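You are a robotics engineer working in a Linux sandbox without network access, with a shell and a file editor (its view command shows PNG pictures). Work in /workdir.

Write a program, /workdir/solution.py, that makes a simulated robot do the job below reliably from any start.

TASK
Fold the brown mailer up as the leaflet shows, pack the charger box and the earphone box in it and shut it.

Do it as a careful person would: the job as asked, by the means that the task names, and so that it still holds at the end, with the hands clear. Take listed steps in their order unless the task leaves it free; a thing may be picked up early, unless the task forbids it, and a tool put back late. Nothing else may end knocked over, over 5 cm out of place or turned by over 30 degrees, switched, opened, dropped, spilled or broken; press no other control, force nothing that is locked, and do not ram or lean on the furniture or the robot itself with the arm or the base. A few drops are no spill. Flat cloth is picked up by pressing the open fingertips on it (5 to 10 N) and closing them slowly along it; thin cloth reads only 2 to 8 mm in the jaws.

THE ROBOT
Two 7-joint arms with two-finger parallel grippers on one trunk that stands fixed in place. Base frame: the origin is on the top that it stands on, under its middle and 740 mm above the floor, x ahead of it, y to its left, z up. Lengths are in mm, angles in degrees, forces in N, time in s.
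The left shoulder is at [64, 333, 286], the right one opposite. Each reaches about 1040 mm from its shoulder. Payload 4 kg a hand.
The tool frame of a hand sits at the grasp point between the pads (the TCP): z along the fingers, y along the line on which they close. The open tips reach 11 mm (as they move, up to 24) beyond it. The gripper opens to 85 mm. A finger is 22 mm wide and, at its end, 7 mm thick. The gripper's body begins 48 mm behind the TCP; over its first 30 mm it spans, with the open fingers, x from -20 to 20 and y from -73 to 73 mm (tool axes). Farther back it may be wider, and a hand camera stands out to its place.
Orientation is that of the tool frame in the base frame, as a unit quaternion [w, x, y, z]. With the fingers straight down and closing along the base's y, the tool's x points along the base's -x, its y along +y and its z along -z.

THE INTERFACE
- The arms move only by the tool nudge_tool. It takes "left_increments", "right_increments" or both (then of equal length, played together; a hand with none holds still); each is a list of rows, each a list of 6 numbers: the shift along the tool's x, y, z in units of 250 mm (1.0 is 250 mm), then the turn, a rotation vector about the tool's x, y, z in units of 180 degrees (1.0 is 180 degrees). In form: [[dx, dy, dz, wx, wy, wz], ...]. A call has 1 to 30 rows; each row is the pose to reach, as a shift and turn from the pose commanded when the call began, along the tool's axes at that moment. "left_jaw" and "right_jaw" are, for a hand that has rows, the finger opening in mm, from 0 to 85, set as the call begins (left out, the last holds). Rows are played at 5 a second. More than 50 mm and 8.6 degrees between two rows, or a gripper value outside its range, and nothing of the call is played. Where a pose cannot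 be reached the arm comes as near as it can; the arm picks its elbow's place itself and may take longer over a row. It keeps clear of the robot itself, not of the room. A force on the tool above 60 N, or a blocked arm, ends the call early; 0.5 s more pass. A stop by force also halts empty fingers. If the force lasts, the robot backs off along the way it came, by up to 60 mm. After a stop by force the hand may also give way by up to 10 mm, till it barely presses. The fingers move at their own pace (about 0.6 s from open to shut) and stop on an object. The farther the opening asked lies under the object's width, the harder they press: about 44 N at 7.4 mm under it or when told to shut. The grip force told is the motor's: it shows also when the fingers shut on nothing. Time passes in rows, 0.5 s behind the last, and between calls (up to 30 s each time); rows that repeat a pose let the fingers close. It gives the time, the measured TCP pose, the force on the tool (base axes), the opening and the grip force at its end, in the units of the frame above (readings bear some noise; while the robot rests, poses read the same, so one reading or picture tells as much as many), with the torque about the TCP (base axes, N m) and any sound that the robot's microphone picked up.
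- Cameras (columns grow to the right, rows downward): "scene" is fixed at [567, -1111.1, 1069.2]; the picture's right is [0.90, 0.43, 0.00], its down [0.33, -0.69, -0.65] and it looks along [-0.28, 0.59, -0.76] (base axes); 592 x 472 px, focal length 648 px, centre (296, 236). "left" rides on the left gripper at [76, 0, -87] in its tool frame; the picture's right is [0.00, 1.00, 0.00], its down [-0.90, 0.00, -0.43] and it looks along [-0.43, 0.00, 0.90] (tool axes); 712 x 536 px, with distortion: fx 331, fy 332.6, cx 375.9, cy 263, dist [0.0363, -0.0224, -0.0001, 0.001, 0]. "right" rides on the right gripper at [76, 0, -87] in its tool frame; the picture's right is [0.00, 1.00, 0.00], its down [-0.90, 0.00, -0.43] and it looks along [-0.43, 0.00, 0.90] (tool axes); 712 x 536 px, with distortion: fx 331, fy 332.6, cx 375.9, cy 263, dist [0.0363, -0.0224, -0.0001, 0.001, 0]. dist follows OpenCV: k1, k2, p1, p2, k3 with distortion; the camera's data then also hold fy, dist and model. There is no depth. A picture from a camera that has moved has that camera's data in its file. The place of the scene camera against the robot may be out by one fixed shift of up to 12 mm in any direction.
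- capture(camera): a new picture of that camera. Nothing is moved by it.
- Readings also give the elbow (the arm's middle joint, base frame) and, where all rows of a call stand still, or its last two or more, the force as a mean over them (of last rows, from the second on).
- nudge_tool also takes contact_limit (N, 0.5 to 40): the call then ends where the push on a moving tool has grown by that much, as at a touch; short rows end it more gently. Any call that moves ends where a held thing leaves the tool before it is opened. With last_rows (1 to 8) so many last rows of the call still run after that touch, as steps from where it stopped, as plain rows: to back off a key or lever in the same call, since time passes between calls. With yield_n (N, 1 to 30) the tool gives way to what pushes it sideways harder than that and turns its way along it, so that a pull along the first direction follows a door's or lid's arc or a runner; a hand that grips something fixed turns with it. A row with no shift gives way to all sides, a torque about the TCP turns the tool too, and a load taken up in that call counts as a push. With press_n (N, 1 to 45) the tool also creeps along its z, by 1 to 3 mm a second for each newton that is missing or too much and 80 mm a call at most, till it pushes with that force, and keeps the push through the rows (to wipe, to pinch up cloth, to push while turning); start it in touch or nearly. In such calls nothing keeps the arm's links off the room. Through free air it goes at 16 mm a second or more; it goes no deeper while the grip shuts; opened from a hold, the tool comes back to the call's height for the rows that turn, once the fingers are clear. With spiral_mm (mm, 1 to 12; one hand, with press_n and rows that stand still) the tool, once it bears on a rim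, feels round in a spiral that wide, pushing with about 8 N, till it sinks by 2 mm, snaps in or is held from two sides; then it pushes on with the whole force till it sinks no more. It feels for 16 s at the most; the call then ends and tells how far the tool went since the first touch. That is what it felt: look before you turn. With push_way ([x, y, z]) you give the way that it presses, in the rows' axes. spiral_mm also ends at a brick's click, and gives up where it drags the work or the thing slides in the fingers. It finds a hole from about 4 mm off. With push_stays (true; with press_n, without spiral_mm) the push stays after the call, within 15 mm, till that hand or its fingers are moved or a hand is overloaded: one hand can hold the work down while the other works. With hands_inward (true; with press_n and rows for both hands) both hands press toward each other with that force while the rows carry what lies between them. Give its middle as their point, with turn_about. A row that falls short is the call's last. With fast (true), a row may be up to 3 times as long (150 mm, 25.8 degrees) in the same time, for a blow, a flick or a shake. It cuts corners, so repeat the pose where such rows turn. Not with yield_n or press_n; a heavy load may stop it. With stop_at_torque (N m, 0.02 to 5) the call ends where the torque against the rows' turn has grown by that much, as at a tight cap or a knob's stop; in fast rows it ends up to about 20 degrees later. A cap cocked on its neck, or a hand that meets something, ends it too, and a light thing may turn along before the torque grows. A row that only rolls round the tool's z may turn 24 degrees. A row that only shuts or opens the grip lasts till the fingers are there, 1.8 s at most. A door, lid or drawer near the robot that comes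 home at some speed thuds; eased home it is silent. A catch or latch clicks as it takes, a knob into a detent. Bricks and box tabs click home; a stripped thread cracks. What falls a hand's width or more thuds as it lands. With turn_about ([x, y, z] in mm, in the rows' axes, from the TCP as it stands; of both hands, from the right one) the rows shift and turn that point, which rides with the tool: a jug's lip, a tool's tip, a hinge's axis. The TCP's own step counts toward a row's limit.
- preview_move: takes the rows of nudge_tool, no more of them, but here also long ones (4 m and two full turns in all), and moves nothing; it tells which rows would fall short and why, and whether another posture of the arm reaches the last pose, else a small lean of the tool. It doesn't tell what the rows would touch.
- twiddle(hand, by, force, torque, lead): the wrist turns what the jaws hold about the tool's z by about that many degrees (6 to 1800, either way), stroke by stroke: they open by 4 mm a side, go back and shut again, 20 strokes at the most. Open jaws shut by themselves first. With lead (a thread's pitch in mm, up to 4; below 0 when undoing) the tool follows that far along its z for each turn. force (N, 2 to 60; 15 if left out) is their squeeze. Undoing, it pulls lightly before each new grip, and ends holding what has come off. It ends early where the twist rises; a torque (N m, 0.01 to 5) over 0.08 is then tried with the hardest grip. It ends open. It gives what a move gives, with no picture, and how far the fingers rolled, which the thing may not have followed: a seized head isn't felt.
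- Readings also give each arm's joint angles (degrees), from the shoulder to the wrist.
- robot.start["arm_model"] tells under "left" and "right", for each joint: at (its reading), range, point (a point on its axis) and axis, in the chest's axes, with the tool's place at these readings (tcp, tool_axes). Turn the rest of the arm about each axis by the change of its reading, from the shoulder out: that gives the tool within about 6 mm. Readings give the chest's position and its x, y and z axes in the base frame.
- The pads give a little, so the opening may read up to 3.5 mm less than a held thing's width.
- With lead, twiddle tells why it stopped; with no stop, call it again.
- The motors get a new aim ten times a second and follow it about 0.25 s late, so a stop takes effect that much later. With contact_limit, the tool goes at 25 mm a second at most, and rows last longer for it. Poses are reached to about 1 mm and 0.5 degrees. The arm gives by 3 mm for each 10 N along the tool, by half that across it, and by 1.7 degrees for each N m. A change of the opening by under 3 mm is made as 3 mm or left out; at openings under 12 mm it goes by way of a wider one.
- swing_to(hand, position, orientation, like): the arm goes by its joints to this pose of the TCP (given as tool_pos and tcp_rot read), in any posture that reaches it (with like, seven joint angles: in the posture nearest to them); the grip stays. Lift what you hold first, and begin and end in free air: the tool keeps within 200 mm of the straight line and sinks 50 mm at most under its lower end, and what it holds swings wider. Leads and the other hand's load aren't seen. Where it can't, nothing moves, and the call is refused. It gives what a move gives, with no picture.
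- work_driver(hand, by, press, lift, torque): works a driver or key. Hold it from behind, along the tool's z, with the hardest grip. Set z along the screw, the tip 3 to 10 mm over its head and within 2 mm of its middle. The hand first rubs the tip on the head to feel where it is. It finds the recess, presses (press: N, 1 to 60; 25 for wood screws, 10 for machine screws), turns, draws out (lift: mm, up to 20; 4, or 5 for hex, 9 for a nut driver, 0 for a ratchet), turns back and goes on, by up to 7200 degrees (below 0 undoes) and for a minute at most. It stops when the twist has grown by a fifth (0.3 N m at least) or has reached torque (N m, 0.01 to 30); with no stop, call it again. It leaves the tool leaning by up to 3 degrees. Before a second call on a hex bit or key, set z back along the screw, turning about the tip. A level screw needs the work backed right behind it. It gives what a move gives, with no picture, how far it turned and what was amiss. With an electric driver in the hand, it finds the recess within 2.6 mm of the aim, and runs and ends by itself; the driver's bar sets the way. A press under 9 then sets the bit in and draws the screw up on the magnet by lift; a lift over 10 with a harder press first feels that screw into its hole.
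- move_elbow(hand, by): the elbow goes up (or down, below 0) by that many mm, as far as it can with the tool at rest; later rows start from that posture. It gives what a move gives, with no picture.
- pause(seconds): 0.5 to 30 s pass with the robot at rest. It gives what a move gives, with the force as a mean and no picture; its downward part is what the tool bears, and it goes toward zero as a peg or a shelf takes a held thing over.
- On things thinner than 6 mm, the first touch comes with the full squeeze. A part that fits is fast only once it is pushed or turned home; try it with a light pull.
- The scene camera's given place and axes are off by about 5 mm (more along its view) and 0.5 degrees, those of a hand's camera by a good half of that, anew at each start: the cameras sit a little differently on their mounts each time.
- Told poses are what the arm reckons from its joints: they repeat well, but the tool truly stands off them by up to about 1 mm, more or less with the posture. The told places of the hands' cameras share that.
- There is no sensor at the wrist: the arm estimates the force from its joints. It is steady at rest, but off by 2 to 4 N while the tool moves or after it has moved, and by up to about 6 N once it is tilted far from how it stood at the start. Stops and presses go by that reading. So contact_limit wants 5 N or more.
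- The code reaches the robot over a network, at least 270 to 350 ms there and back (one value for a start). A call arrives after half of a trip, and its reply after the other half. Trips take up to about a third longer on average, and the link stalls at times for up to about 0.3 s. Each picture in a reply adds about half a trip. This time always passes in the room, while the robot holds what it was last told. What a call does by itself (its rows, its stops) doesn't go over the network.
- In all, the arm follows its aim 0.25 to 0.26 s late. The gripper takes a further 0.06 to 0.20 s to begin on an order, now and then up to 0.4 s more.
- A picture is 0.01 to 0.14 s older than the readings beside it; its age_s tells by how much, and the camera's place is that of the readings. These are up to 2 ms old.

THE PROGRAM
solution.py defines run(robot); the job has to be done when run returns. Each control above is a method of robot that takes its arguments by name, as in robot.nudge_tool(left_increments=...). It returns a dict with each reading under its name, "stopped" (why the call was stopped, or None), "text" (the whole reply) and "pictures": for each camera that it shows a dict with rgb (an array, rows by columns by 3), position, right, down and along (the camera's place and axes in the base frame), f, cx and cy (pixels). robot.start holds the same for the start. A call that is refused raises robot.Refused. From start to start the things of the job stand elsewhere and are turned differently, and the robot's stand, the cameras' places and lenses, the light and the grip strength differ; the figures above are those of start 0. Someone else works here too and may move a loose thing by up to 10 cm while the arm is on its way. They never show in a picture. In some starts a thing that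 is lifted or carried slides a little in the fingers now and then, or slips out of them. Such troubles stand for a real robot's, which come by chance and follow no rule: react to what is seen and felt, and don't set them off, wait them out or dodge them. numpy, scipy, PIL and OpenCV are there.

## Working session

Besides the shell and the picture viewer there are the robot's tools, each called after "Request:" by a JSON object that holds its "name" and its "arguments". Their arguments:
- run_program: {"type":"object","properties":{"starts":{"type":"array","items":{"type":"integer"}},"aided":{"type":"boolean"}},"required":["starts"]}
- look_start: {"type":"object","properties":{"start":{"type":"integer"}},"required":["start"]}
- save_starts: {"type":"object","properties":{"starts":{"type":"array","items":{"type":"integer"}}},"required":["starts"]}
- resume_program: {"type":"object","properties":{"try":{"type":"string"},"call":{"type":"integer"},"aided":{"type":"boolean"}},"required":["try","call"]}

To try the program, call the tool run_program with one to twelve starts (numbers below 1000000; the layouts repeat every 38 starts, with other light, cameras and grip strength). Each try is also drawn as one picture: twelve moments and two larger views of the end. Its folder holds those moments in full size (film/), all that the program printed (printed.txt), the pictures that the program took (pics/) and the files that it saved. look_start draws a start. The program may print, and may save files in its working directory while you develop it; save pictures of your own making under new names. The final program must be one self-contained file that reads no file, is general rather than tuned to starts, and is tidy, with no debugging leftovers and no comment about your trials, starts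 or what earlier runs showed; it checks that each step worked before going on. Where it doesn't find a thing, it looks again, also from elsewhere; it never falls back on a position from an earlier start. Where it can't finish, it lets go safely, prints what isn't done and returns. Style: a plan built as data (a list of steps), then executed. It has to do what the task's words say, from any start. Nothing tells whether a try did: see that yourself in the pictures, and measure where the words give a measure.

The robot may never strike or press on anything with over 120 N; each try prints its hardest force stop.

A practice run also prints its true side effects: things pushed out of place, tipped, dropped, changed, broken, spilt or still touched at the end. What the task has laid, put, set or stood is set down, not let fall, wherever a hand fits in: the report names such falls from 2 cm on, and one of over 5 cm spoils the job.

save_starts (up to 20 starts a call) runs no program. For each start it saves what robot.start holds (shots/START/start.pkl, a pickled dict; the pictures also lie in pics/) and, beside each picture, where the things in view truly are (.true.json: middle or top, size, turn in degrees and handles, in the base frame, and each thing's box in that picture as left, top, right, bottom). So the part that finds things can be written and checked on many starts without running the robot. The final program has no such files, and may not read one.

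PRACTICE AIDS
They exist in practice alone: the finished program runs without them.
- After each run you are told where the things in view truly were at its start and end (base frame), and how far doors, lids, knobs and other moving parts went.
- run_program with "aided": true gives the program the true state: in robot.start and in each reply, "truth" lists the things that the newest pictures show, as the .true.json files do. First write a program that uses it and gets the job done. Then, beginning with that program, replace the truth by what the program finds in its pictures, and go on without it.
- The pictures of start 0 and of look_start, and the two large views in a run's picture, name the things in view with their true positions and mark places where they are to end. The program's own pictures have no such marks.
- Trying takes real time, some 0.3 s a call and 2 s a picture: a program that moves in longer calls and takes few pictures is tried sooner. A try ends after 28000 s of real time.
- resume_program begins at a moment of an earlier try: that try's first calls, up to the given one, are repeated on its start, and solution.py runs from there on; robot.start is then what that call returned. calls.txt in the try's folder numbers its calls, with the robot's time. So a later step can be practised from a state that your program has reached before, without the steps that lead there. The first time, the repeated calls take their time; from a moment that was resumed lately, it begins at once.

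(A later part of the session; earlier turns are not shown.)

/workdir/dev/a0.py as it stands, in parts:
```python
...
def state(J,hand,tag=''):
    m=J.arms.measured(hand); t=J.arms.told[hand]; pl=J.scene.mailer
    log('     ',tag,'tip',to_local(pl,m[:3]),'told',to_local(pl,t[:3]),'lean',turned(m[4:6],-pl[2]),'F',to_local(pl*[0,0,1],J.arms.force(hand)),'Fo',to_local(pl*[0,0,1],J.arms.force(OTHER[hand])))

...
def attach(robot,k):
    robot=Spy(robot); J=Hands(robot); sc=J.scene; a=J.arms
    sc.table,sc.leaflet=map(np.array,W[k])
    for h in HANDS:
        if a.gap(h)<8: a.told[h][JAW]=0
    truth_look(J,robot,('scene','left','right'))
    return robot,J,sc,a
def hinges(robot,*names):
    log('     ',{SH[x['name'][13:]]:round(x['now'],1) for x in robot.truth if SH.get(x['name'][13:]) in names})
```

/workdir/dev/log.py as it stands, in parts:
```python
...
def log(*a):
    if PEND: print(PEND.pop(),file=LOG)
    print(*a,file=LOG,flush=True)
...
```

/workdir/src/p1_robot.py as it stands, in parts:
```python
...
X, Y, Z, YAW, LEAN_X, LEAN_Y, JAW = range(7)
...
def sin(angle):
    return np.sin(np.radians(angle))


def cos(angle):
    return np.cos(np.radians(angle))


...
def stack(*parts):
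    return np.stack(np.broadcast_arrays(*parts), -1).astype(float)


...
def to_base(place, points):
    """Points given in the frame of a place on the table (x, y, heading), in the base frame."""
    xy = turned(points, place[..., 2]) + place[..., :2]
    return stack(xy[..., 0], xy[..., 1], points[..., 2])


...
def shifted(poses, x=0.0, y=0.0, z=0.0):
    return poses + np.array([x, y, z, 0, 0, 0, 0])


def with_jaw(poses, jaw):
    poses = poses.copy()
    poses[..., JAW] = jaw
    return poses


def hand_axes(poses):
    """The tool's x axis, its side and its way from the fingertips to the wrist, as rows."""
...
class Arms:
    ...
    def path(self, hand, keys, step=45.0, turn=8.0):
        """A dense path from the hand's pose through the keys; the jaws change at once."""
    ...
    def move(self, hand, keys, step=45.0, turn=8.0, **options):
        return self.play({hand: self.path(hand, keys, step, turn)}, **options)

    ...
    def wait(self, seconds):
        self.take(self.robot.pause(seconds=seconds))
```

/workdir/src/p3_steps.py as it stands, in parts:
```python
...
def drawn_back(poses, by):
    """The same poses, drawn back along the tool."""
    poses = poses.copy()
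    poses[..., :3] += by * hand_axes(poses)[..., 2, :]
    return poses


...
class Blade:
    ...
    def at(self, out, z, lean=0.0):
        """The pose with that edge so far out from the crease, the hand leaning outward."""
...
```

```bash
cd /workdir && cat dev/a0.py dev/a1.py dev/a2.py dev/log.py dev/mk.sh dev/lg.sh dev/wk.sh; cat runs/032_start6/log.txt | cut -c1-260
```

```text
W={6:((10,100,90.),(-250,150,90.)),24:((363,-259,-45.),(455,-26,-42.))}
def truth_look(J,robot,cams=('scene',)):
    for cam in cams: robot.capture(camera=cam)
    t={x['name']:x for x in robot.truth}
    if 'brown mailer' in t:
        m=t['brown mailer']; J.scene.mailer=np.array([*m['centre'][:2],m['yaw']],float)
    for n in BOXES:
        if n in t: J.scene.boxes[n]=np.array([*t[n]['centre'][:2],t[n]['yaw']],float)
def setup(robot):
    robot=Spy(robot); J=Hands(robot); sc=J.scene
    truth_look(J,robot,())
    a=J.arms
    a.play({h:a.path(h,[shifted(a.told[h],z=330-a.told[h][Z]),pose(380,170*SIGN[h],330,-90*SIGN[h],0,0,85)]) for h in HANDS})
    for h in HANDS: a.settle(h)
    k=6 if sc.mailer[1]>0 else 24
    sc.table,sc.leaflet=map(np.array,W[k])
    return robot,J,sc,a
def state(J,hand,tag=''):
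    m=J.arms.measured(hand); t=J.arms.told[hand]; pl=J.scene.mailer
    log('     ',tag,'tip',to_local(pl,m[:3]),'told',to_local(pl,t[:3]),'lean',turned(m[4:6],-pl[2]),'F',to_local(pl*[0,0,1],J.arms.force(hand)),'Fo',to_local(pl*[0,0,1],J.arms.force(OTHER[hand])))

def resume(robot,k):
    robot=Spy(robot); J=Hands(robot); sc=J.scene; a=J.arms
    sc.table,sc.leaflet=map(np.array,W[k])
    for h in HANDS:
        if 1<a.gap(h)<8: a.move(h,with_jaw(a.told[h],34))
        if a.told[h][Z]<60:
            for _ in range(2):
                if not a.move(h,drawn_back(a.told[h],110-a.told[h][Z]),20): break
        a.settle(h)
    truth_look(J,robot,('scene','left','right'))
    return robot,J,sc,a
def attach(robot,k):
    robot=Spy(robot); J=Hands(robot); sc=J.scene; a=J.arms
    sc.table,sc.leaflet=map(np.array,W[k])
    for h in HANDS:
        if a.gap(h)<8: a.told[h][JAW]=0
    truth_look(J,robot,('scene','left','right'))
    return robot,J,sc,a
def hinges(robot,*names):
    log('     ',{SH[x['name'][13:]]:round(x['now'],1) for x in robot.truth if SH.get(x['name'][13:]) in names})
def plan(sc,sides=('right','left')):
    f,fr=flap_step(),front_step()
    for s in(f,fr): s.prepare(FLAT)
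    r=[s.rooms(sc,sc.mailer[None])[0] for s in(f,fr)]
    first=[front_step(),flap_step()] if r[1]>r[0] else [flap_step(),front_step()]
    steps=first+[raise_step(),back_step()]
    for k,s in enumerate(sides):
        steps+=[ear_step(s,'back'),ear_step(s,'front')]+[straighten_step(s)]*(k==0)+[side_step(s)]
    steps+=[wing_step(s) for s in SIDES]
    f=FLAT
    for s in steps: s.prepare(f); f=s.after
    return steps
def do(robot,J,sc,steps,first=False):
    costs=outlook(sc,steps)
    for s in steps:
      try:
        log('==',s.name); sc.folds=s.before
        b=best_ways(sc,s,sc.mailer[None],J.held)[0]
        if b[0]<ENOUGH and not (first and s is steps[0]):
            for leg in plan_drag(sc,costs[s.name]):
                log(' drag',leg[0],leg[1],leg[2][-1]); J.drag(*leg)
            truth_look(J,robot)
            b=best_ways(sc,s,sc.mailer[None],J.held)[0]
        hand=HANDS[int(b[1])]; way=s.ways[int(b[2])]; hold=s.holds[int(b[3])]
        log(' room %.1f'%b[0],hand,'hold',hold,'way',way[1].keys[0])
        J.take_hold(OTHER[hand],hold); truth_look(J,robot,('scene',OTHER[hand])); log(' work')
        J.work(hand,way); sc.folds=s.after; truth_look(J,robot,('scene',hand))
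      except Halt as e:
        log('HALT',e); print('HALT',s.name,e); break
def run(robot):
    robot,J,sc,a=attach(robot,6); h='right'; s=1; a.told[h][JAW]=44
    def blade(path):
        u, z, lean = np.array(path, float).reshape(-1, 3).T
        return J.at(stack(s * u, 0, z, 0, s * lean, -np.interp(z,(30,80),(10,18)), 0))
    def show(pic=False):
        state(J,h); hinges(robot,'Ro','Rt','Ri','B')
        if pic: robot.capture(camera=h)
    a.move(h,with_jaw(shifted(a.told[h],*to_base(sc.mailer*[0,0,1],np.array([95,0,-15.]))),0))
    a.move(h,blade([(262,50,10)])); a.move(h,blade([(215,48,10),(180,74,10),(150,88,10),(111,92,5)]),12); show()
    for k in((85,90,0),(58,76,0),(46,55,0),(42,38,-2),(47,24,-4),(57,16,-6),(66,14,-6)):
        a.move(h,blade([k]),8); show()
    for u in(74,82,88,94,100,106,112):
        st=a.move(h,blade([(u,14+min(u-66,20)*.2,-6)]),3); show(u==100)
        if st or a.sounds or norm(a.force(h))>40: break
    a.move(h,shifted(a.told[h],z=-6),2); show(True)
    a.move(h,blade([(66,14,-6)]),6); show()
    a.move(h,blade([(60,20,-6),(60,90,0)]),15); show(True); log(a.sounds)

# ---- dev logging
import time as _time
np.set_printoptions(precision=1, suppress=True, linewidth=220)
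LOG=open('log.txt','w')
PEND=[]
def log(*a):
    if PEND: print(PEND.pop(),file=LOG)
    print(*a,file=LOG,flush=True)
_play=Arms.play
def _logged(self,paths,**k):
    r=_play(self,paths,**k)
    if PEND:
        for h in paths:
            if norm(self.lag(h))>1.4: PEND[0]+=' lag%s'%np.round(self.lag(h),1)
        print(PEND.pop(),file=LOG,flush=True)
    return r
Arms.play=_logged
SH={'right inner wall':'Ri','right wall top':'Rt','right outer wall':'Ro','right front ear':'Rfe','right back ear':'Rbe','right lid wing':'Rw','left inner wall':'Li','left wall top':'Lt','left outer wall':'Lo','left front ear':'Lfe','left back ear':'Lbe','left lid wing':'Lw','front wall':'F','back wall':'B','lid':'Lid','tuck flap':'T'}
def tstr(r):
    out=[]
    for x in sorted(r.get('truth',[]) or [],key=lambda x:SH.get(x['name'][13:],'')):
        n=x['name']
        if n=='brown mailer': out.append('M%d,%d,%d y%d t%d'%(*x['centre'],x['yaw'],x['tilt']))
        elif n[13:] in SH and abs(x['now'])>=1: out.append('%s=%d'%(SH[n[13:]],x['now']))
    return ' '.join(out)
class Spy:
    def __init__(s,r): s.r=r; s.start=r.start; s.Refused=r.Refused; s.n=0; s.truth=r.start.get('truth')
    def __getattr__(s,name):
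        f=getattr(s.r,name)
        def call(**k):
            r=f(**k); s.n+=1
            if r.get('truth'): s.truth=r['truth']
            if name in('nudge_tool','pause','move_elbow'):
                hs=[h for h in HANDS if h+'_increments' in k]
                fs=' '.join('%s[%d %d %d]'%(h[0],*r[h+'_contact_force']) for h in HANDS)
                extra=[l for l in r['text'].split('\n') if 'reach' in l or 'short' in l]
                if PEND: print(PEND.pop(),file=LOG,flush=True)
                PEND.append(' '.join(map(str,('  #%d %.0fs'%(s.n,r['time_s']),name[:5],''.join(h[0].upper()+str(len(k[h+'_increments']))+' g%.1f'%r[h+'_finger_gap'] for h in hs),fs,tstr(r),r['stopped'] or '',r.get('sound') or '',*extra))))
            return r
        return call
#!/bin/bash
cd /workdir; cat src/p1_robot.py src/p2_world.py src/p3_steps.py src/p4_planner.py $(ls src/p5_*.py 2>/dev/null) src/p6_job.py dev/log.py "$@" > solution.py; python3 -m py_compile solution.py
#!/bin/bash
# compact log view: only changed hinge values
python3 - "$@" <<'P'
import sys,re
for f in sys.argv[1:]:
    print('#####',f); last={}
    for l in open(f'/workdir/runs/{f}/log.txt'):
        l=l.rstrip()
        if l.startswith('  #'):
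            cur=dict(re.findall(r' (\w+)=(-?\d+)',l)); m=re.search(r'M-?\d+,\S+ y\S+ t\S+',l)
            l2=re.sub(r' \w+=-?\d+','',l)
            if m:
                if last.get('M')==m.group(0): l2=l2.replace(m.group(0),'')
                cur['M']=m.group(0)
            ch=[f'{k}={v}' for k,v in cur.items() if k!='M' and abs(int(v)-int(last.get(k,0)))>=2]
            for k,v in cur.items():
                if k=='M' or f'{k}={v}' in ch: last[k]=v
            l=re.sub(' +',' ',l2.replace('nudge','').replace('; the commanded pose is now the measured one','')+' '+' '.join(ch))
        print(l[:230])
P
#!/bin/bash
# only the working part of the named steps
r=$1; shift
dev/lg.sh $r | awk -v pat="$1" '/^==/{on=($0~pat); w=0; if(on)print; next} on&&/^ room|HALT/{print; next} on&&/^ work/{w=1; next} on&&w&&!/move_/' | sed 's/ g0.0//; s/lag\[/[/' | cut -c1-150
  #4 384s nudge R3 g0.0 l[0 1 0] r[0 -1 0] M239,-78,2 y-15 t0 B=83 F=89 Lbe=-13 Lfe=-11 Lid=1 Rfe=87 Ri=1 Ro=29 Rt=4  
  #5 387s nudge R12 g0.0 l[-1 2 -1] r[0 -1 0] M239,-78,2 y-15 t0 B=83 F=89 Lbe=-13 Lfe=-11 Lid=1 Rfe=87 Ri=1 Ro=29 Rt=4  
  #6 391s nudge R15 g0.0 l[-3 0 -2] r[4 0 17] M238,-78,2 y-15 t0 B=82 F=90 Lfe=-11 Lid=1 Rbe=89 Rfe=89 Ri=-4 Ro=88 Rt=1 Rw=1   lag[-2.2  0.3 -7.1]
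       tip [113.2   0.3  99.1] told [111.   0.  92.] lean [  4.6 -17.3] F [ 4.   1.6 17.4] Fo [-3.3  0.  -2.8]
      {'Ri': -4.4, 'Rt': 1.5, 'Ro': 88.9, 'B': 82.9}
  #7 393s nudge R4 g0.0 l[-3 3 -1] r[2 -1 1] M238,-76,2 y-15 t0 B=82 F=90 Lfe=-11 Lid=1 Rbe=92 Rfe=98 Ri=12 Ro=90 Rt=31 Rw=1  
       tip [86.2 -0.  90. ] told [85.  0. 90.] lean [ -0.5 -17.8] F [ 2.4 -0.9  1.3] Fo [-4.4  1.9 -1.4]
      {'Ri': 12.8, 'Rt': 31.8, 'Ro': 90.6, 'B': 82.9}
  #8 394s nudge R4 g0.0 l[0 2 -2] r[2 -2 1] M239,-78,2 y-15 t0 B=82 F=89 Lfe=-11 Rbe=90 Rfe=90 Ri=11 Ro=90 Rt=70 Rw=1 T=42  
       tip [57.3  0.3 75.6] told [58. -0. 76.] lean [  0.2 -17.3] F [ 3.3 -1.4  1.4] Fo [-1.   2.7 -2. ]
      {'Ri': 11.3, 'Rt': 70.1, 'Ro': 90.4, 'B': 82.8}
  #9 396s nudge R4 g0.0 l[3 2 0] r[0 -1 1] M239,-77,2 y-15 t0 B=83 F=90 Lfe=-11 Rbe=89 Rfe=89 Ri=25 Ro=90 Rt=84 Rw=1  
       tip [45.7  0.1 54.9] told [46.  0. 55.] lean [ -0.  -13.9] F [-0.3 -2.   1. ] Fo [ 2.5  2.9 -0.3]
      {'Ri': 25.5, 'Rt': 84.6, 'Ro': 90.3, 'B': 83.3}
  #10 398s nudge R3 g0.0 l[0 1 -2] r[-1 -1 1] M239,-78,2 y-15 t0 B=83 F=90 Lfe=-11 Rbe=89 Rfe=89 Ri=37 Ro=90 Rt=89 Rw=1  
       tip [42.  -0.1 37.8] told [42. -0. 38.] lean [ -1.7 -11. ] F [-0.5 -1.9  1.6] Fo [-0.3  1.4 -2.9]
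      {'Ri': 37.6, 'Rt': 89.1, 'Ro': 90.1, 'B': 83.9}
  #11 399s nudge R2 g0.0 l[1 1 -2] r[-1 -1 2] M239,-78,2 y-15 t0 B=84 F=90 Lfe=-11 Rbe=89 Rfe=89 Ri=50 Ro=90 Rt=90 Rw=1  
       tip [46.5 -0.1 23.4] told [47.  0. 24.] lean [-3.8 -9.8] F [-1.1 -1.5  2.9] Fo [ 0.7  2.  -2.2]
      {'Ri': 50.6, 'Rt': 90.8, 'Ro': 90.0, 'B': 84.1}
  #12 403s nudge R18 g0.0 l[2 3 -1] r[-1 -2 0] M239,-78,2 y-15 t0 B=84 F=89 Lfe=-11 Lid=-1 Rbe=89 Rfe=89 Ri=53 Ro=88 Rt=93 Rw=1  
  #13 405s nudge R18 g0.0 l[1 1 1] r[-2 0 0] M242,-82,2 y-16 t0 B=84 F=87 Lfe=-11 Rbe=89 Rfe=89 Ri=67 Ro=89 Rt=93 Rw=1 stopped in row 7 (right hand): the force on the tool passed its limit at 60 N (the readings are from after the stop) (hand on the other arm);
       tip [66.5 -7.  16.8] told [66.5 -7.  16.8] lean [-5.4 -5.5] F [-2.1 -0.4  0.2] Fo [1.1 1.5 1.4]
      {'Ri': 67.1, 'Ro': 89.0, 'Rt': 93.0, 'B': 84.8}
  #14 408s nudge R19 g0.0 l[2 4 1] r[-2 -3 1] M245,-92,2 y-15 t1 B=80 F=83 Lfe=-11 Lid=-4 Rbe=89 Rfe=89 Ri=66 Ro=87 Rt=72 Rw=1 stopped in row 8 (right hand): the force on the tool passed its limit at 70 N (the readings are from after the stop) (hand on the oth
       tip [47.8 21.8 15.1] told [47.8 21.8 15.1] lean [-4.7 -5.9] F [-1.1 -4.1  1.5] Fo [1.2 4.8 1.7]
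      {'Ri': 66.9, 'B': 80.7, 'Ro': 87.9, 'Rt': 72.5}
  #15 412s nudge R18 g0.0 l[3 0 1] r[-2 0 0] M247,-96,2 y-16 t1 B=78 F=84 Lfe=-11 Lid=-8 Rbe=89 Rfe=89 Ri=83 Ro=88 Rt=62 Rw=1  
  #16 415s nudge R11 g0.0 l[3 -1 0] r[-3 1 0] M246,-97,2 y-16 t0 B=79 F=85 Lfe=-11 Lid=-2 Rbe=89 Rfe=89 Ri=99 Ro=89 Rt=60 Rw=1   lag[-0.5 -3.2 -2.3]
       tip [73.7  3.2 17.9] told [74.  -0.  15.6] lean [ -6.  -11.1] F [-3.8  0.7  0.5] Fo [ 3.3 -0.1  0.5]
      {'Ri': 99.5, 'Ro': 89.0, 'Rt': 60.5, 'B': 79.3}
  #17 417s nudge R3 g0.0 l[4 0 0] r[-5 0 0] M247,-97,3 y-16 t1 B=79 F=85 Lfe=-11 Lid=-2 Rbe=89 Rfe=89 Ri=104 Ro=89 Rt=60 Rw=1   lag[ 1.2 -2.3 -1.2]
       tip [80.3  1.9 18.4] told [82.  -0.  17.2] lean [ -5.8 -10.9] F [-5.6 -1.3 -0.4] Fo [4.5 0.5 0.9]
      {'Ri': 104.9, 'Ro': 89.2, 'Rt': 60.5, 'B': 79.6}
  #18 418s nudge R3 g0.0 l[5 0 0] r[-6 0 0] M248,-96,4 y-16 t1 B=80 F=86 Lfe=-11 Lid=-2 Rbe=89 Rfe=89 Ri=109 Ro=89 Rt=60 Rw=1   lag[ 1.7 -2.7 -0.6]
       tip [85.6  2.1 18.6] told [88. -0. 18.] lean [ -5.7 -10.7] F [-6.7 -1.8  0.5] Fo [5.4 1.6 0.8]
      {'Ri': 109.5, 'Ro': 89.5, 'Rt': 60.8, 'B': 80.1}
  #19 419s nudge R2 g0.0 l[6 0 0] r[-8 0 0] M249,-97,4 y-16 t1 B=80 F=86 Lfe=-11 Lid=-2 Rbe=90 Rfe=89 Ri=113 Ro=89 Rt=61 Rw=1   lag[ 2.5 -2.2 -0.7]
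       tip [91.   1.4 18.7] told [94.  0. 18.] lean [ -5.7 -10.8] F [-8.4 -1.4  0.2] Fo [5.7 1.8 0.7]
      {'Ri': 113.4, 'Ro': 89.9, 'Rt': 61.8, 'B': 80.5}
  #20 420s nudge R2 g0.0 l[6 0 0] r[-8 1 0] M250,-97,4 y-16 t2 B=81 F=86 Lfe=-11 Lid=-2 Rbe=89 Rfe=89 Ri=117 Ro=90 Rt=62 Rw=1   lag[ 3.9 -1.9 -0.4]
       tip [95.8  0.8 18.4] told [100.   0.  18.] lean [ -5.6 -10.7] F [-8.7 -1.2  0.1] Fo [ 6.3  1.8 -0.1]
      {'Ri': 117.0, 'Ro': 90.3, 'Rt': 62.7, 'B': 81.0}
  #22 422s nudge R2 g0.0 l[10 -1 0] r[-13 1 0] M253,-98,4 y-17 t1 B=81 F=86 Lbe=-13 Lfe=-11 Lid=-2 Rbe=89 Rfe=89 Ri=116 Ro=90 Rt=63 Rw=1   lag[ 6.6 -2.   0.1]
       tip [99.1  0.2 17.9] told [106.  -0.  18.] lean [ -5.3 -10.4] F [-13.   -1.7   0.2] Fo [10.7  1.6 -0.1]
      {'Ri': 116.6, 'Ro': 90.2, 'Rt': 63.1, 'B': 81.6}
  #23 424s nudge R2 g0.0 l[15 0 0] r[-17 3 0] M257,-99,4 y-18 t1 B=81 F=86 Lbe=-13 Lfe=-11 Lid=-2 Rbe=89 Rfe=89 Ri=116 Ro=90 Rt=63 Rw=1   lag[ 8.9 -1.8  0.3]
       tip [102.9  -0.6  17.7] told [112.  -0.  18.] lean [ -5.3 -10.3] F [-17.6  -1.6  -0.4] Fo [14.7  3.  -0.8]
      {'Ri': 116.0, 'Ro': 90.2, 'Rt': 63.8, 'B': 81.7}
  #24 425s nudge R3 g0.0 l[15 0 -2] r[-18 2 7] M257,-98,2 y-18 t0 B=81 F=85 Lbe=-13 Lfe=-11 Lid=-2 Rbe=89 Rfe=89 Ri=113 Ro=90 Rt=66 Rw=1   lag[ 8.8 -2.3 -2.4]
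       tip [102.9  -0.   14.4] told [112.  -0.  12.] lean [ -5.4 -10.2] F [-18.3  -2.6   7.2] Fo [15.4  3.4 -2.2]
      {'Ri': 113.8, 'Ro': 90.1, 'Rt': 66.1, 'B': 81.8}
  #26 430s nudge R18 g0.0 l[13 7 4] r[-11 -5 6] M255,-86,3 y-13 t1 B=82 F=83 Lbe=-13 Lfe=-11 Lid=-2 Rbe=89 Rfe=89 Ri=104 Ro=89 Rt=68 Rw=1  
  #27 433s nudge R18 g0.0 l[-1 1 0] r[0 0 15] M249,-97,2 y-16 t0 B=82 F=80 Lbe=-13 Lfe=-11 Lid=-2 Rbe=89 Rfe=89 Ri=95 Ro=88 Rt=63 Rw=1 stopped in row 14 (right hand): the force on the tool passed its limit at 67 N (the readings are from after the stop) (hand o
       tip [72.5  0.8  4. ] told [72.5  0.8  4. ] lean [-8.9 -6.7] F [ 1.  -0.2 15.4] Fo [-1.7  1.3  0.4]
      {'Ri': 95.2, 'Ro': 88.9, 'Rt': 63.6, 'B': 82.0}
  #28 438s nudge R18 g0.0 l[1 2 0] r[0 -1 0] M252,-96,2 y-16 t0 B=79 F=80 Lbe=-13 Lfe=-11 Lid=-3 Rbe=89 Rfe=89 Ri=86 Ro=88 Rt=61 Rw=1  
  #29 442s nudge R19 g0.0 l[0 2 0] r[0 -3 0] M252,-96,2 y-16 t0 B=78 F=80 Lbe=-13 Lfe=-11 Lid=-2 Rbe=83 Rfe=87 Ri=61 Ro=51 Rt=49 Rw=1   lag[-1.5 -0.2  0.3]
       tip [61.4  0.6 89.7] told [60. -0. 90.] lean [  0.8 -18.6] F [ 0.  -3.1 -0.9] Fo [-0.2  2.4 -0.6]
      {'Ri': 61.9, 'B': 78.9, 'Rt': 49.2, 'Ro': 51.4}
[]
```

```bash
cd /workdir && cat > dev/a2.py <<'E'
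def run(robot):
    robot,J,sc,a=attach(robot,6); h='right'; s=1; a.told[h][JAW]=44
    def shut(path):
        u, z, lean = np.array(path, float).reshape(-1, 3).T
        return J.at(stack(s * u, 0, z, -90, s * lean, -12, 0))
    def clamp(path):
        u, z, lean, jaw = np.array(path, float).reshape(-1, 4).T
        k = stack(s * (u - jaw / 2 * cos(lean)), 0, z + jaw / 2 * sin(lean), -90, s * lean, -12, jaw)
        k[:, :3] -= (13 * (jaw / 85) ** 2.2)[:, None] * hand_axes(k)[:, 2]
        return J.at(k)
    def show(pic=False):
        state(J,h); hinges(robot,'Ro','Rt','Ri','B')
        if pic: robot.capture(camera=h)
    a.move(h,with_jaw(shifted(a.told[h],*to_base(sc.mailer*[0,0,1],np.array([95,0,-15.]))),0))
    a.move(h,shut([(255,45,18)])); a.move(h,shut([(204,42,18),(158,90,18),(125,101,18),(94,102,14)]),12); show()
    for k in((69,92,6),(54,72,0),(50,54,0),(49,31,0),(54,19,0)):
        a.move(h,shut([k]),8); show()
    a.wait(2)
    a.move(h,shut([(48,34,0),(48,70,0),(70,100,8),(120,112,18),(165,115,30)]),15); show()
    a.move(h,clamp([(185,100,35,52)])); show(True)
    for k in((147,45,35,52),(128,48,30,52),(112,48,22,52),(102,46,12,52),(101,25,0,52),(101,9,0,52),(101,9,0,38),(101,9,0,24)):
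        a.move(h,clamp([k]),8); show()
    a.move(h,with_jaw(clamp([(100,8,0,9)]),0)); show(True); a.wait(1); show()
    a.move(h,shifted(a.told[h],z=-3),1); show()
    a.move(h,with_jaw(a.told[h],30)); show()
    a.move(h,drawn_back(a.told[h],100),15); show(True); log(a.sounds); robot.capture(camera='scene')
E
dev/mk.sh dev/a0.py dev/a2.py
```

```text
(no output)
```

Request:
{"name": "resume_program", "arguments": {"try": "030_start6", "call": 146, "aided": true}}

```text
start 6: the program ran to its end; ended at 431 s after 31 calls; force stops 0; side effects: ml box front is still touched; picture: runs/033_start6/film.png
truly, at the start (base frame, mm): brown mailer middle [224.0, 64.0, 2.0], turned 57.0 degrees; charger box middle [18.0, -229.0, 10.0], turned 14.0 degrees; brown mailer inside top [221.0, 67.0, 3.0], turned 57.0 degrees; earphone box middle [182.0, 334.0, 9.0], turned 122.0 degrees; brown mailer right inner wall middle [332.0, 231.0, 2.0], turned to 0.0 degrees (shut 90.0, open 0.0); brown mailer right wall top middle [314.0, 203.0, 2.0], turned to 0.0 degrees (shut 90.0, open 0.0); brown mailer right outer wall middle [295.0, 173.0, 2.0], turned to -0.0 degrees (shut 90.0, open 0.0); brown mailer front wall middle [297.0, 17.0, 2.0], turned to 0.0 degrees (shut 90.0, open 0.0); brown mailer right front ear middle [362.0, 118.0, 2.0], turned to -0.0 degrees (shut 90.0, open 0.0); brown mailer right back ear middle [216.0, 212.0, 2.0], turned to 0.0 degrees (shut 90.0, open 0.0); brown mailer left front ear middle [231.0, -83.0, 2.0], turned to -0.0 degrees (shut 90.0, open 0.0); brown mailer left outer wall middle [153.0, -45.0, 2.0], turned to -0.0 degrees (shut 90.0, open 0.0); brown mailer right lid wing middle [137.0, 252.0, 2.0],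 turned to 0.0 degrees (shut 90.0, open 0.0); brown mailer left wall top middle [134.0, -74.0, 2.0], turned to 0.0 degrees (shut 90.0, open 0.0); brown mailer back wall middle [150.0, 112.0, 2.0], turned to -0.0 degrees (shut 90.0, open 0.0); brown mailer left inner wall middle [115.0, -103.0, 2.0], turned to 0.0 degrees (shut 90.0, open 0.0)
truly, at the end (base frame, mm): brown mailer middle [239.0, -78.0, 2.0], turned -15.0 degrees; charger box middle [23.0, -250.0, 10.0], turned -9.0 degrees; brown mailer inside top [240.0, -74.0, 3.0], turned -15.0 degrees; earphone box middle [182.0, 334.0, 9.0], turned 122.0 degrees; brown mailer front wall middle [224.0, -132.0, 33.0], turned to 89.9 degrees (shut 90.0, open 0.0); brown mailer right wall top middle [331.0, -102.0, 66.0], turned to 69.4 degrees (shut 90.0, open 0.0); brown mailer left front ear middle [108.0, -106.0, 32.0], turned to -11.8 degrees (shut 90.0, open 0.0); brown mailer right inner wall middle [327.0, -102.0, 36.0], turned to 109.2 degrees (shut 90.0, open 0.0); brown mailer right front ear middle [323.0, -133.0, 32.0], turned to 89.5 degrees (shut 90.0, open 0.0); brown mailer right lid wing middle [363.0, -42.0, 119.0], turned to 1.3 degrees (shut 90.0, open 0.0); brown mailer right outer wall middle [334.0, -103.0, 33.0], turned to 89.9 degrees (shut 90.0, open 0.0); brown mailer left outer wall middle [114.0, -44.0, 2.0], turned to 0.5 degrees (shut 90.0, open 0.0); brown mailer right back ear middle [340.0, -69.0, 34.0], turned to 89.5 degrees (shut 90.0, open 0.0); brown mailer back wall middle [255.0, -20.0, 33.0], turned to 84.5 degrees (shut 90.0, open 0.0); brown mailer lid middle [257.0, -13.0, 119.0], turned to 0.7 degrees (shut 90.0, open 0.0); brown mailer left back ear middle [141.0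, 16.0, 31.0], turned to -13.0 degrees (shut 90.0, open 0.0)
truly, parts that move: brown mailer right inner wall turns from 90 (shut) to 0 (open) degrees: 0 at the start, 0 to 110.5 on the way, 109.2 at the end; brown mailer right wall top turns from 90 (shut) to 0 (open) degrees: 0 at the start, 0 to 91.5 on the way, 69.4 at the end; brown mailer right outer wall turns from 90 (shut) to 0 (open) degrees: -0 at the start, -0 to 90.4 on the way, 89.9 at the end; brown mailer front wall turns from 90 (shut) to 0 (open) degrees: 0 at the start, 0 to 90.4 on the way, 89.9 at the end; brown mailer right front ear turns from 90 (shut) to 0 (open) degrees: -0 at the start, -0 to 90.1 on the way, 89.5 at the end; brown mailer right back ear turns from 90 (shut) to 0 (open) degrees: 0 at the start, 0 to 90.2 on the way, 89.5 at the end; brown mailer left front ear turns from 90 (shut) to 0 (open) degrees: -0 at the start, -11.8 to -0 on the way, -11.8 at the end; brown mailer left outer wall turns from 90 (shut) to 0 (open) degrees: -0 at the start, -0 to 0.6 on the way, 0.5 at the end
```

```bash
cd /workdir && dev/lg.sh 033_start6; ls runs/033_start6/pics | tail
```

```text
##### 033_start6
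 #4 384s R3 g0.0 l[0 1 0] r[0 -1 0] M239,-78,2 y-15 t0 B=83 F=89 Lbe=-13 Lfe=-11 Rfe=87 Ro=29 Rt=4
 #5 385s R1 g0.0 l[0 1 0] r[0 -1 0] 
 #6 389s R17 g0.0 l[-1 1 -2] r[2 -1 0] Rbe=90 Rfe=90 Ri=6 Ro=90 Rt=11
       tip [ 94.4   0.1 101.8] told [ 94.   0. 102.] lean [ 13.9 -11.8] F [ 2.7 -1.1 -0.6] Fo [-1.5  1.5 -2.8]
      {'Ri': 6.4, 'Rt': 11.0, 'Ro': 90.4, 'B': 83.1}
 #7 391s R4 g0.0 l[-2 3 -2] r[3 0 0] M238,-77,2 y-15 t0 Ri=11 Rt=41 T=42
       tip [69.9 -0.4 92.3] told [69. -0. 92.] lean [  6.  -12.1] F [4.  0.2 0. ] Fo [-3.1  2.3 -2.4]
      {'Ri': 11.7, 'Rt': 41.5, 'Ro': 90.4, 'B': 83.1}
 #8 393s R4 g0.0 l[0 2 -2] r[0 0 2] M239,-78,2 y-15 t0 Rt=76
       tip [53.5  0.2 71.4] told [54.  0. 72.] lean [ -0.  -11.5] F [ 0.2 -0.3  2.2] Fo [-0.5  2.6 -2.1]
      {'Ri': 10.5, 'Rt': 76.3, 'Ro': 90.4, 'B': 83.1}
 #9 394s R3 g0.0 l[0 2 -3] r[1 0 2] Ri=25 Rt=84
       tip [49.4 -0.1 54.5] told [50.  0. 54.] lean [ -0.  -11.7] F [ 1.9 -0.   2.8] Fo [ 0.3  2.4 -3.1]
      {'Ri': 25.5, 'Rt': 84.7, 'Ro': 90.3, 'B': 83.4}
 #10 396s R3 g0.0 l[1 2 -3] r[0 -1 1] Ri=44 Rt=89
       tip [48.6 -0.8 30.5] told [49.  0. 31.] lean [ -0.  -11.5] F [ 0.1 -1.6  1.4] Fo [ 1.   2.9 -3. ]
      {'Ri': 44.6, 'Rt': 89.6, 'Ro': 90.2, 'B': 83.9}
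 #11 397s R2 g0.0 l[1 2 -3] r[0 -1 1] Ri=56
       tip [53.7  0.  19.3] told [54.  0. 19.] lean [ -0.  -11.5] F [ 0.4 -1.9  1.9] Fo [ 1.1  2.8 -3. ]
      {'Ri': 56.9, 'Ro': 90.0, 'Rt': 90.9, 'B': 84.2}
 #12 400s pause l[1 3 -1] r[0 -1 1] Rt=91
 #13 404s R16 g0.0 l[0 5 0] r[0 0 -1] Rbe=83 Rfe=87 Ri=29 Ro=50 Rt=51
       tip [165.5   0.5 114.2] told [165.  -0. 115.] lean [ 29.6 -12. ] F [-0.6 -0.2 -1.8] Fo [-0.8  5.4 -0.9]
      {'Ri': 29.5, 'Rt': 51.8, 'Ro': 50.2, 'B': 83.7}
 #14 405s R1 g52.4 l[0 5 0] r[0 -1 -1] 
       tip [161.5   0.9 110.6] told [161.2   0.9 111.4] lean [ 34.8 -12. ] F [ 0.8 -0.9 -1.8] Fo [-0.7  5.2 -0.7]
      {'Ri': 29.5, 'Rt': 51.8, 'Ro': 50.2, 'B': 83.6}
 #16 408s R9 g52.4 l[0 4 0] r[1 -1 0] Ri=36 Rt=69
       tip [122.6   1.2  55.6] told [123.2   0.9  56.4] lean [ 34.9 -12. ] F [ 1.8 -0.6 -0.3] Fo [-0.9  4.5 -0.8]
      {'Rt': 69.4, 'Ri': 36.5, 'Ro': 50.1, 'B': 83.6}
 #17 410s R3 g52.4 l[0 2 -1] r[1 -1 -1] Ro=65
       tip [102.8   0.7  57.3] told [103.3   0.9  57.3] lean [ 30.  -11.8] F [ 2.2 -1.  -1.4] Fo [-0.3  2.9 -1.2]
      {'Rt': 68.7, 'Ri': 36.2, 'Ro': 65.3, 'B': 83.1}
 #18 411s R3 g52.4 l[0 3 0] r[0 -1 0] Rbe=86 Ro=74 Rt=71
       tip [86.3  1.8 53.3] told [86.3  0.9 53.7] lean [ 22.1 -12.1] F [ 1.1 -1.  -0.8] Fo [-0.8  3.4 -0.7]
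      {'Rt': 71.4, 'Ri': 37.1, 'Ro': 74.8, 'B': 82.8}
 #19 412s R2 g52.8 l[0 2 0] r[1 -1 0] M239,-77,2 y-15 t0 Rbe=88 Rfe=89 Ri=42 Ro=86 Rt=69
       tip [75.2  1.1 46.3] told [75.7  0.9 47.2] lean [ 11.9 -11.9] F [ 1.6 -1.3  0. ] Fo [-0.   2.1 -0.1]
      {'Ri': 42.6, 'Rt': 69.2, 'Ro': 86.3, 'B': 84.9}
 #20 414s R4 g52.8 l[0 1 -1] r[0 0 2] M239,-78,2 y-15 t0 B=85 Ri=47 Rt=88
       tip [74.9  0.6 20. ] told [75.   0.9 20.7] lean [ -0.  -11.9] F [ 0.9 -0.5  2.1] Fo [-0.2  1.1 -1.1]
      {'Ri': 47.2, 'Ro': 87.8, 'Rt': 88.7, 'B': 85.0}
 #21 416s R2 g53.2 l[-1 1 0] r[3 0 4] M238,-77,2 y-15 t0 lag[-1.2 0.7 -0. ] Rbe=90 Ri=51 Ro=90
       tip [76.4  0.5  4.7] told [75.   0.9  4.7] lean [ -0.2 -11.6] F [3.  0.8 4.5] Fo [-2.   0.8 -0.8]
      {'Ri': 51.6, 'Ro': 90.4, 'Rt': 88.3, 'B': 84.9}
 #22 417s R1 g36.3 l[-1 1 0] r[1 -1 0] M239,-78,3 y-15 t0 Ri=64 Rt=91
       tip [82.   0.2  6.4] told [82.   0.5  6.8] lean [  0.4 -11.7] F [ 2.1 -1.4 -0.8] Fo [-2.   0.7 -0.6]
      {'Ri': 64.3, 'Ro': 90.4, 'Rt': 91.0, 'B': 84.8}
 #23 420s R1 g24.4 l[2 1 -2] r[-2 -2 0] M240,-77,2 y-15 t0 Ri=83 Rt=83
       tip [88.4  0.5  7.1] told [89.   0.2  8.2] lean [  0.4 -11.7] F [-1.5 -2.9 -0.1] Fo [ 1.6  1.8 -2.2]
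      {'Ri': 83.1, 'Ro': 89.5, 'Rt': 83.2, 'B': 84.8}
 #24 421s R1 g9.2 l[3 0 -2] r[-3 -1 1] M240,-78,2 y-15 t0 Ri=110 Rt=69
       tip [95.6  0.3  7.6] told [95.5  0.   7.9] lean [ -0.  -11.9] F [-2.4 -2.5  1. ] Fo [ 3.4  1.5 -2.6]
      {'Ro': 90.0, 'Ri': 110.5, 'Rt': 69.5, 'B': 84.5}
 #26 424s pause l[3 0 -2] r[-2 -1 1] 
       tip [95.3  0.1  7.6] told [95.5  0.   7.9] lean [ -0.  -11.9] F [-2.2 -2.5  1.1] Fo [ 3.2  1.7 -2.4]
      {'Ro': 90.0, 'Ri': 110.4, 'Rt': 69.6, 'B': 84.5}
 #27 425s R3 g9.2 l[3 1 -2] r[-3 -3 10] lag[ 0.1 -0.2 -2.6] 
       tip [95.3  0.2  7.5] told [95.5  0.   4.9] lean [ -0.1 -12. ] F [-2.6 -4.4 10.5] Fo [ 2.9  1.8 -2.5]
      {'Ro': 90.0, 'Ri': 110.2, 'Rt': 69.9, 'B': 84.5}
 #28 428s R1 g30.4 l[0 0 -2] r[0 -1 0] M239,-78,2 y-15 t0 lag[ 1.7 0.9 -2.4] 
       tip [94.1 -1.3  7.3] told [95.5  0.   4.9] lean [ -0.  -11.9] F [-0.  -1.8 -0.5] Fo [ 0.7  1.  -2. ]
      {'Ro': 89.9, 'Ri': 109.3, 'Rt': 69.4, 'B': 84.5}
 #29 430s R7 g30.4 l[1 1 -2] r[0 -1 0] 
       tip [ 95.6 -20.8 102.5] told [ 95.5 -20.8 102.7] lean [ -0.1 -12. ] F [ 0.5 -1.6 -0.8] Fo [ 1.   1.3 -2.1]
      {'Rt': 69.4, 'Ri': 109.2, 'Ro': 89.9, 'B': 84.5}
[]
184_right.json
184_right.png
197_right.json
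197_right.png
207_right.json
207_right.png
213_right.json
213_right.png
214_scene.json
214_scene.png
```

View /workdir/runs/033_start6/pics/213_right.png

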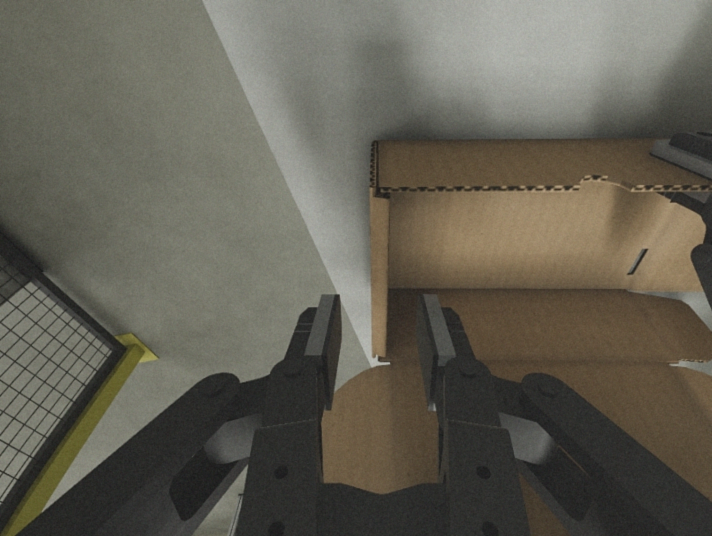

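View /workdir/runs/033_start6/film.png

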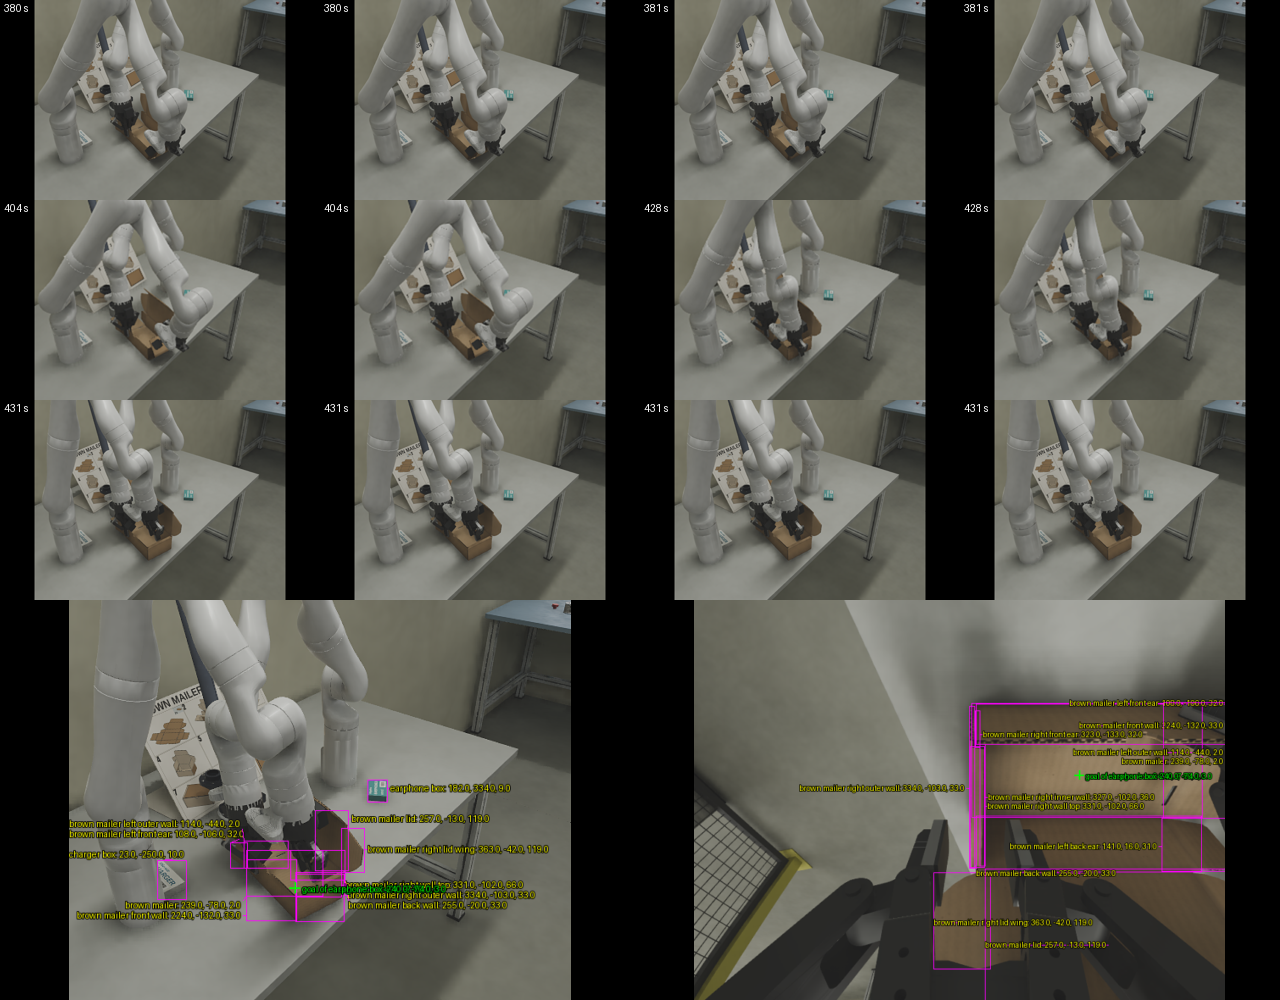

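```bash
cd /workdir && cat dev/vis0.py; ls runs/012_start6/pics | head -30; ls runs/028_start6/pics | head -40; cat runs/033_start6/pics/213_right.json; tail -5 runs/033_start6/calls.txt | cut -c1-300
```

```text
import numpy as np, cv2, json
def loadpic(path):
    d=json.load(open(path[:-4]+'.json')); d={k:(np.array(v) if isinstance(v,list) else v) for k,v in d.items()}
    d['rgb']=cv2.imread(path)[:,:,::-1].copy(); return d
def project(c,P):
    d=P-c['position']; z=d@c['along']; x=d@c['right']/z; y=d@c['down']/z
    if 'dist' in c:
        k1,k2,p1,p2,k3=c['dist']; r2=np.minimum(x*x+y*y,2.2); g=1+k1*r2+k2*r2*r2+k3*r2**3
        x,y=x*g+2*p1*x*y+p2*(r2+2*x*x), y*g+p1*(r2+2*y*y)+2*p2*x*y
    return np.stack([c['cx']+c['f']*x,c['cy']+c.get('fy',c['f'])*y],-1),z
def ortho(c,org,ex,ey,xr,yr,res):
    X,Y=np.meshgrid(np.arange(*xr,res),np.arange(yr[1],yr[0],-res))
    P=org+X[...,None]*ex+Y[...,None]*ey
    uv,z=project(c,P); uv[z<1]=-10
    return cv2.remap(c['rgb'],uv[...,0].astype('f4'),uv[...,1].astype('f4'),cv2.INTER_CUBIC)
000_left.json
000_left.png
000_right.json
000_right.png
000_scene.json
000_scene.png
007_left.json
007_left.png
008_right.json
008_right.png
010_left.json
010_left.png
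011_right.json
011_right.png
014_left.json
014_left.png
015_right.json
015_right.png
016_scene.json
016_scene.png
000_left.json
000_left.png
000_right.json
000_right.png
000_scene.json
000_scene.png
014_scene.json
014_scene.png
015_right.json
015_right.png
031_scene.json
031_scene.png
032_left.json
032_left.png
045_scene.json
045_scene.png
054_scene.json
054_scene.png
055_left.json
055_left.png
070_scene.json
070_scene.png
071_right.json
071_right.png
080_scene.json
080_scene.png
081_left.json
081_left.png
092_scene.json
092_scene.png
093_right.json
093_right.png
101_scene.json
101_scene.png
102_left.json
102_left.png
112_scene.json
112_scene.png
113_right.json
113_right.png
{"position": [300.3, -216.4, 195.2], "right": [-0.9659, 0.2586, -0.0008], "down": [0.205, 0.7674, 0.6075], "along": [0.1577, 0.5867, -0.7943], "f": 331.0, "cx": 375.9, "cy": 263.0, "fy": 332.6, "dist": [0.0363, -0.0224, -0.0001, 0.001, 0], "model": "radial", "age_s": 0.028}173 424.9 s nudge_tool
174 427.9 s nudge_tool
175 430.1 s nudge_tool
176 430.4 s capture
177 431.0 s capture
```

```bash
cd /workdir && ls runs/028_start6/pics | tr '\n' ' '; echo; head -c 1200 runs/028_start6/log.txt; python3 - <<'E'
import sys; sys.path.insert(0,'dev')
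from vis0 import *
import glob
ims=[]
for f in ['runs/028_start6/pics/015_right.png','runs/028_start6/pics/032_left.png','runs/028_start6/pics/055_left.png','runs/028_start6/pics/071_right.png','runs/028_start6/pics/093_right.png','runs/028_start6/pics/113_right.png']:
    ims.append(cv2.imread(f))
cv2.imwrite('/tmp/m.png',np.vstack([np.hstack(ims[:3]),np.hstack(ims[3:])]))
E
```

```text
000_left.json 000_left.png 000_right.json 000_right.png 000_scene.json 000_scene.png 014_scene.json 014_scene.png 015_right.json 015_right.png 031_scene.json 031_scene.png 032_left.json 032_left.png 045_scene.json 045_scene.png 054_scene.json 054_scene.png 055_left.json 055_left.png 070_scene.json 070_scene.png 071_right.json 071_right.png 080_scene.json 080_scene.png 081_left.json 081_left.png 092_scene.json 092_scene.png 093_right.json 093_right.png 101_scene.json 101_scene.png 102_left.json 102_left.png 112_scene.json 112_scene.png 113_right.json 113_right.png 123_scene.json 123_scene.png 124_right.json 124_right.png 131_scene.json 131_scene.png 132_left.json 132_left.png 133_scene.json 133_scene.png 134_right.json 134_right.png 141_scene.json 141_scene.png 142_left.json 142_left.png 149_scene.json 149_scene.png 150_right.json 150_right.png 158_scene.json 158_scene.png 159_left.json 159_left.png 170_scene.json 170_scene.png 175_scene.json 175_scene.png 176_right.json 176_right.png 185_scene.json 185_scene.png 186_left.json 186_left.png 192_scene.json 192_scene.png 193_right.json 193_right.png 206_scene.json 206_scene.png 207_left.json 207_left.png 213_scene.json 213_scene.png 214_left.json 214_left.png 
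  #1 4s nudge L18 g85.1R18 g85.1 l[0 1 -2] r[-1 0 0] M224,64,2 y57 t0  
  #2 9s nudge L18 g85.1R18 g85.1 l[-1 0 -1] r[-1 0 0] M224,64,2 y57 t0  
  #3 14s nudge L21 g85.1R21 g85.1 l[0 2 -1] r[-1 0 0] M224,64,2 y57 t0  
== front wall
 room 24.6 left hold [ 0. 25.  3. 90.  0. 30. 44.] way [  32.  -140.     1.4  -90.    20.     0.     0. ]
  #4 46s nudge L2 g85.1 l[0 0 0] r[-1 0 0] M224,64,2 y57 t0  
  #5 47s nudge L1 g85.1 l[0 0 0] r[-1 0 0] M224,64,2 y57 t0  
  #6 50s nudge R10 g44.4 l[0 0 0] r[-1 -1 2] M224,64,2 y57 t0  
  #7 52s nudge R5 g44.4 l[0 0 0] r[-1 -1 1] M224,64,2 y57 t0  
  #8 55s nudge R6 g46.4 l[0 0 0] r[-4 -1 25] M224,65,2 y57 t0   lag[  1.3  -3.5 -11. ]
  #9 56s nudge R2 g46.0 l[0 0 0] r[-5 -2 33] M224,65,2 y57 t0   lag[  0.9  -4.5 -14.8]
 work
  #12 60s nudge L9 g0.0 l[0 2 0] r[-5 -2 33] M224,65,2 y57 t0  
  #13 61s nudge L3 g0.0 l[0 1 0] r[-5 -2 33] M224,65,2 y57 t0  
  #14 63s nudge L6 g0.0 l[0 1 -2] r[-5 -2 33] M224,65,2 y57 t0  
  #15 68s nudge L17 g0.0 l[9 -3 1] r[-6 -1 33] M223,67,2 y58 t0 F=42   lag[ 3.3 -5.6 -3.9]
   edge beyond 5.8 [-3.3  5.6  3.9]
  #16 70s nudge L4 g0.0 l[-2 2 -1] r[-6 -1 33] M223,67,2 y58 t0 F=17   lag[ 9.2 -2.3  5.1]
  #17 72s nudge L7 g
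```

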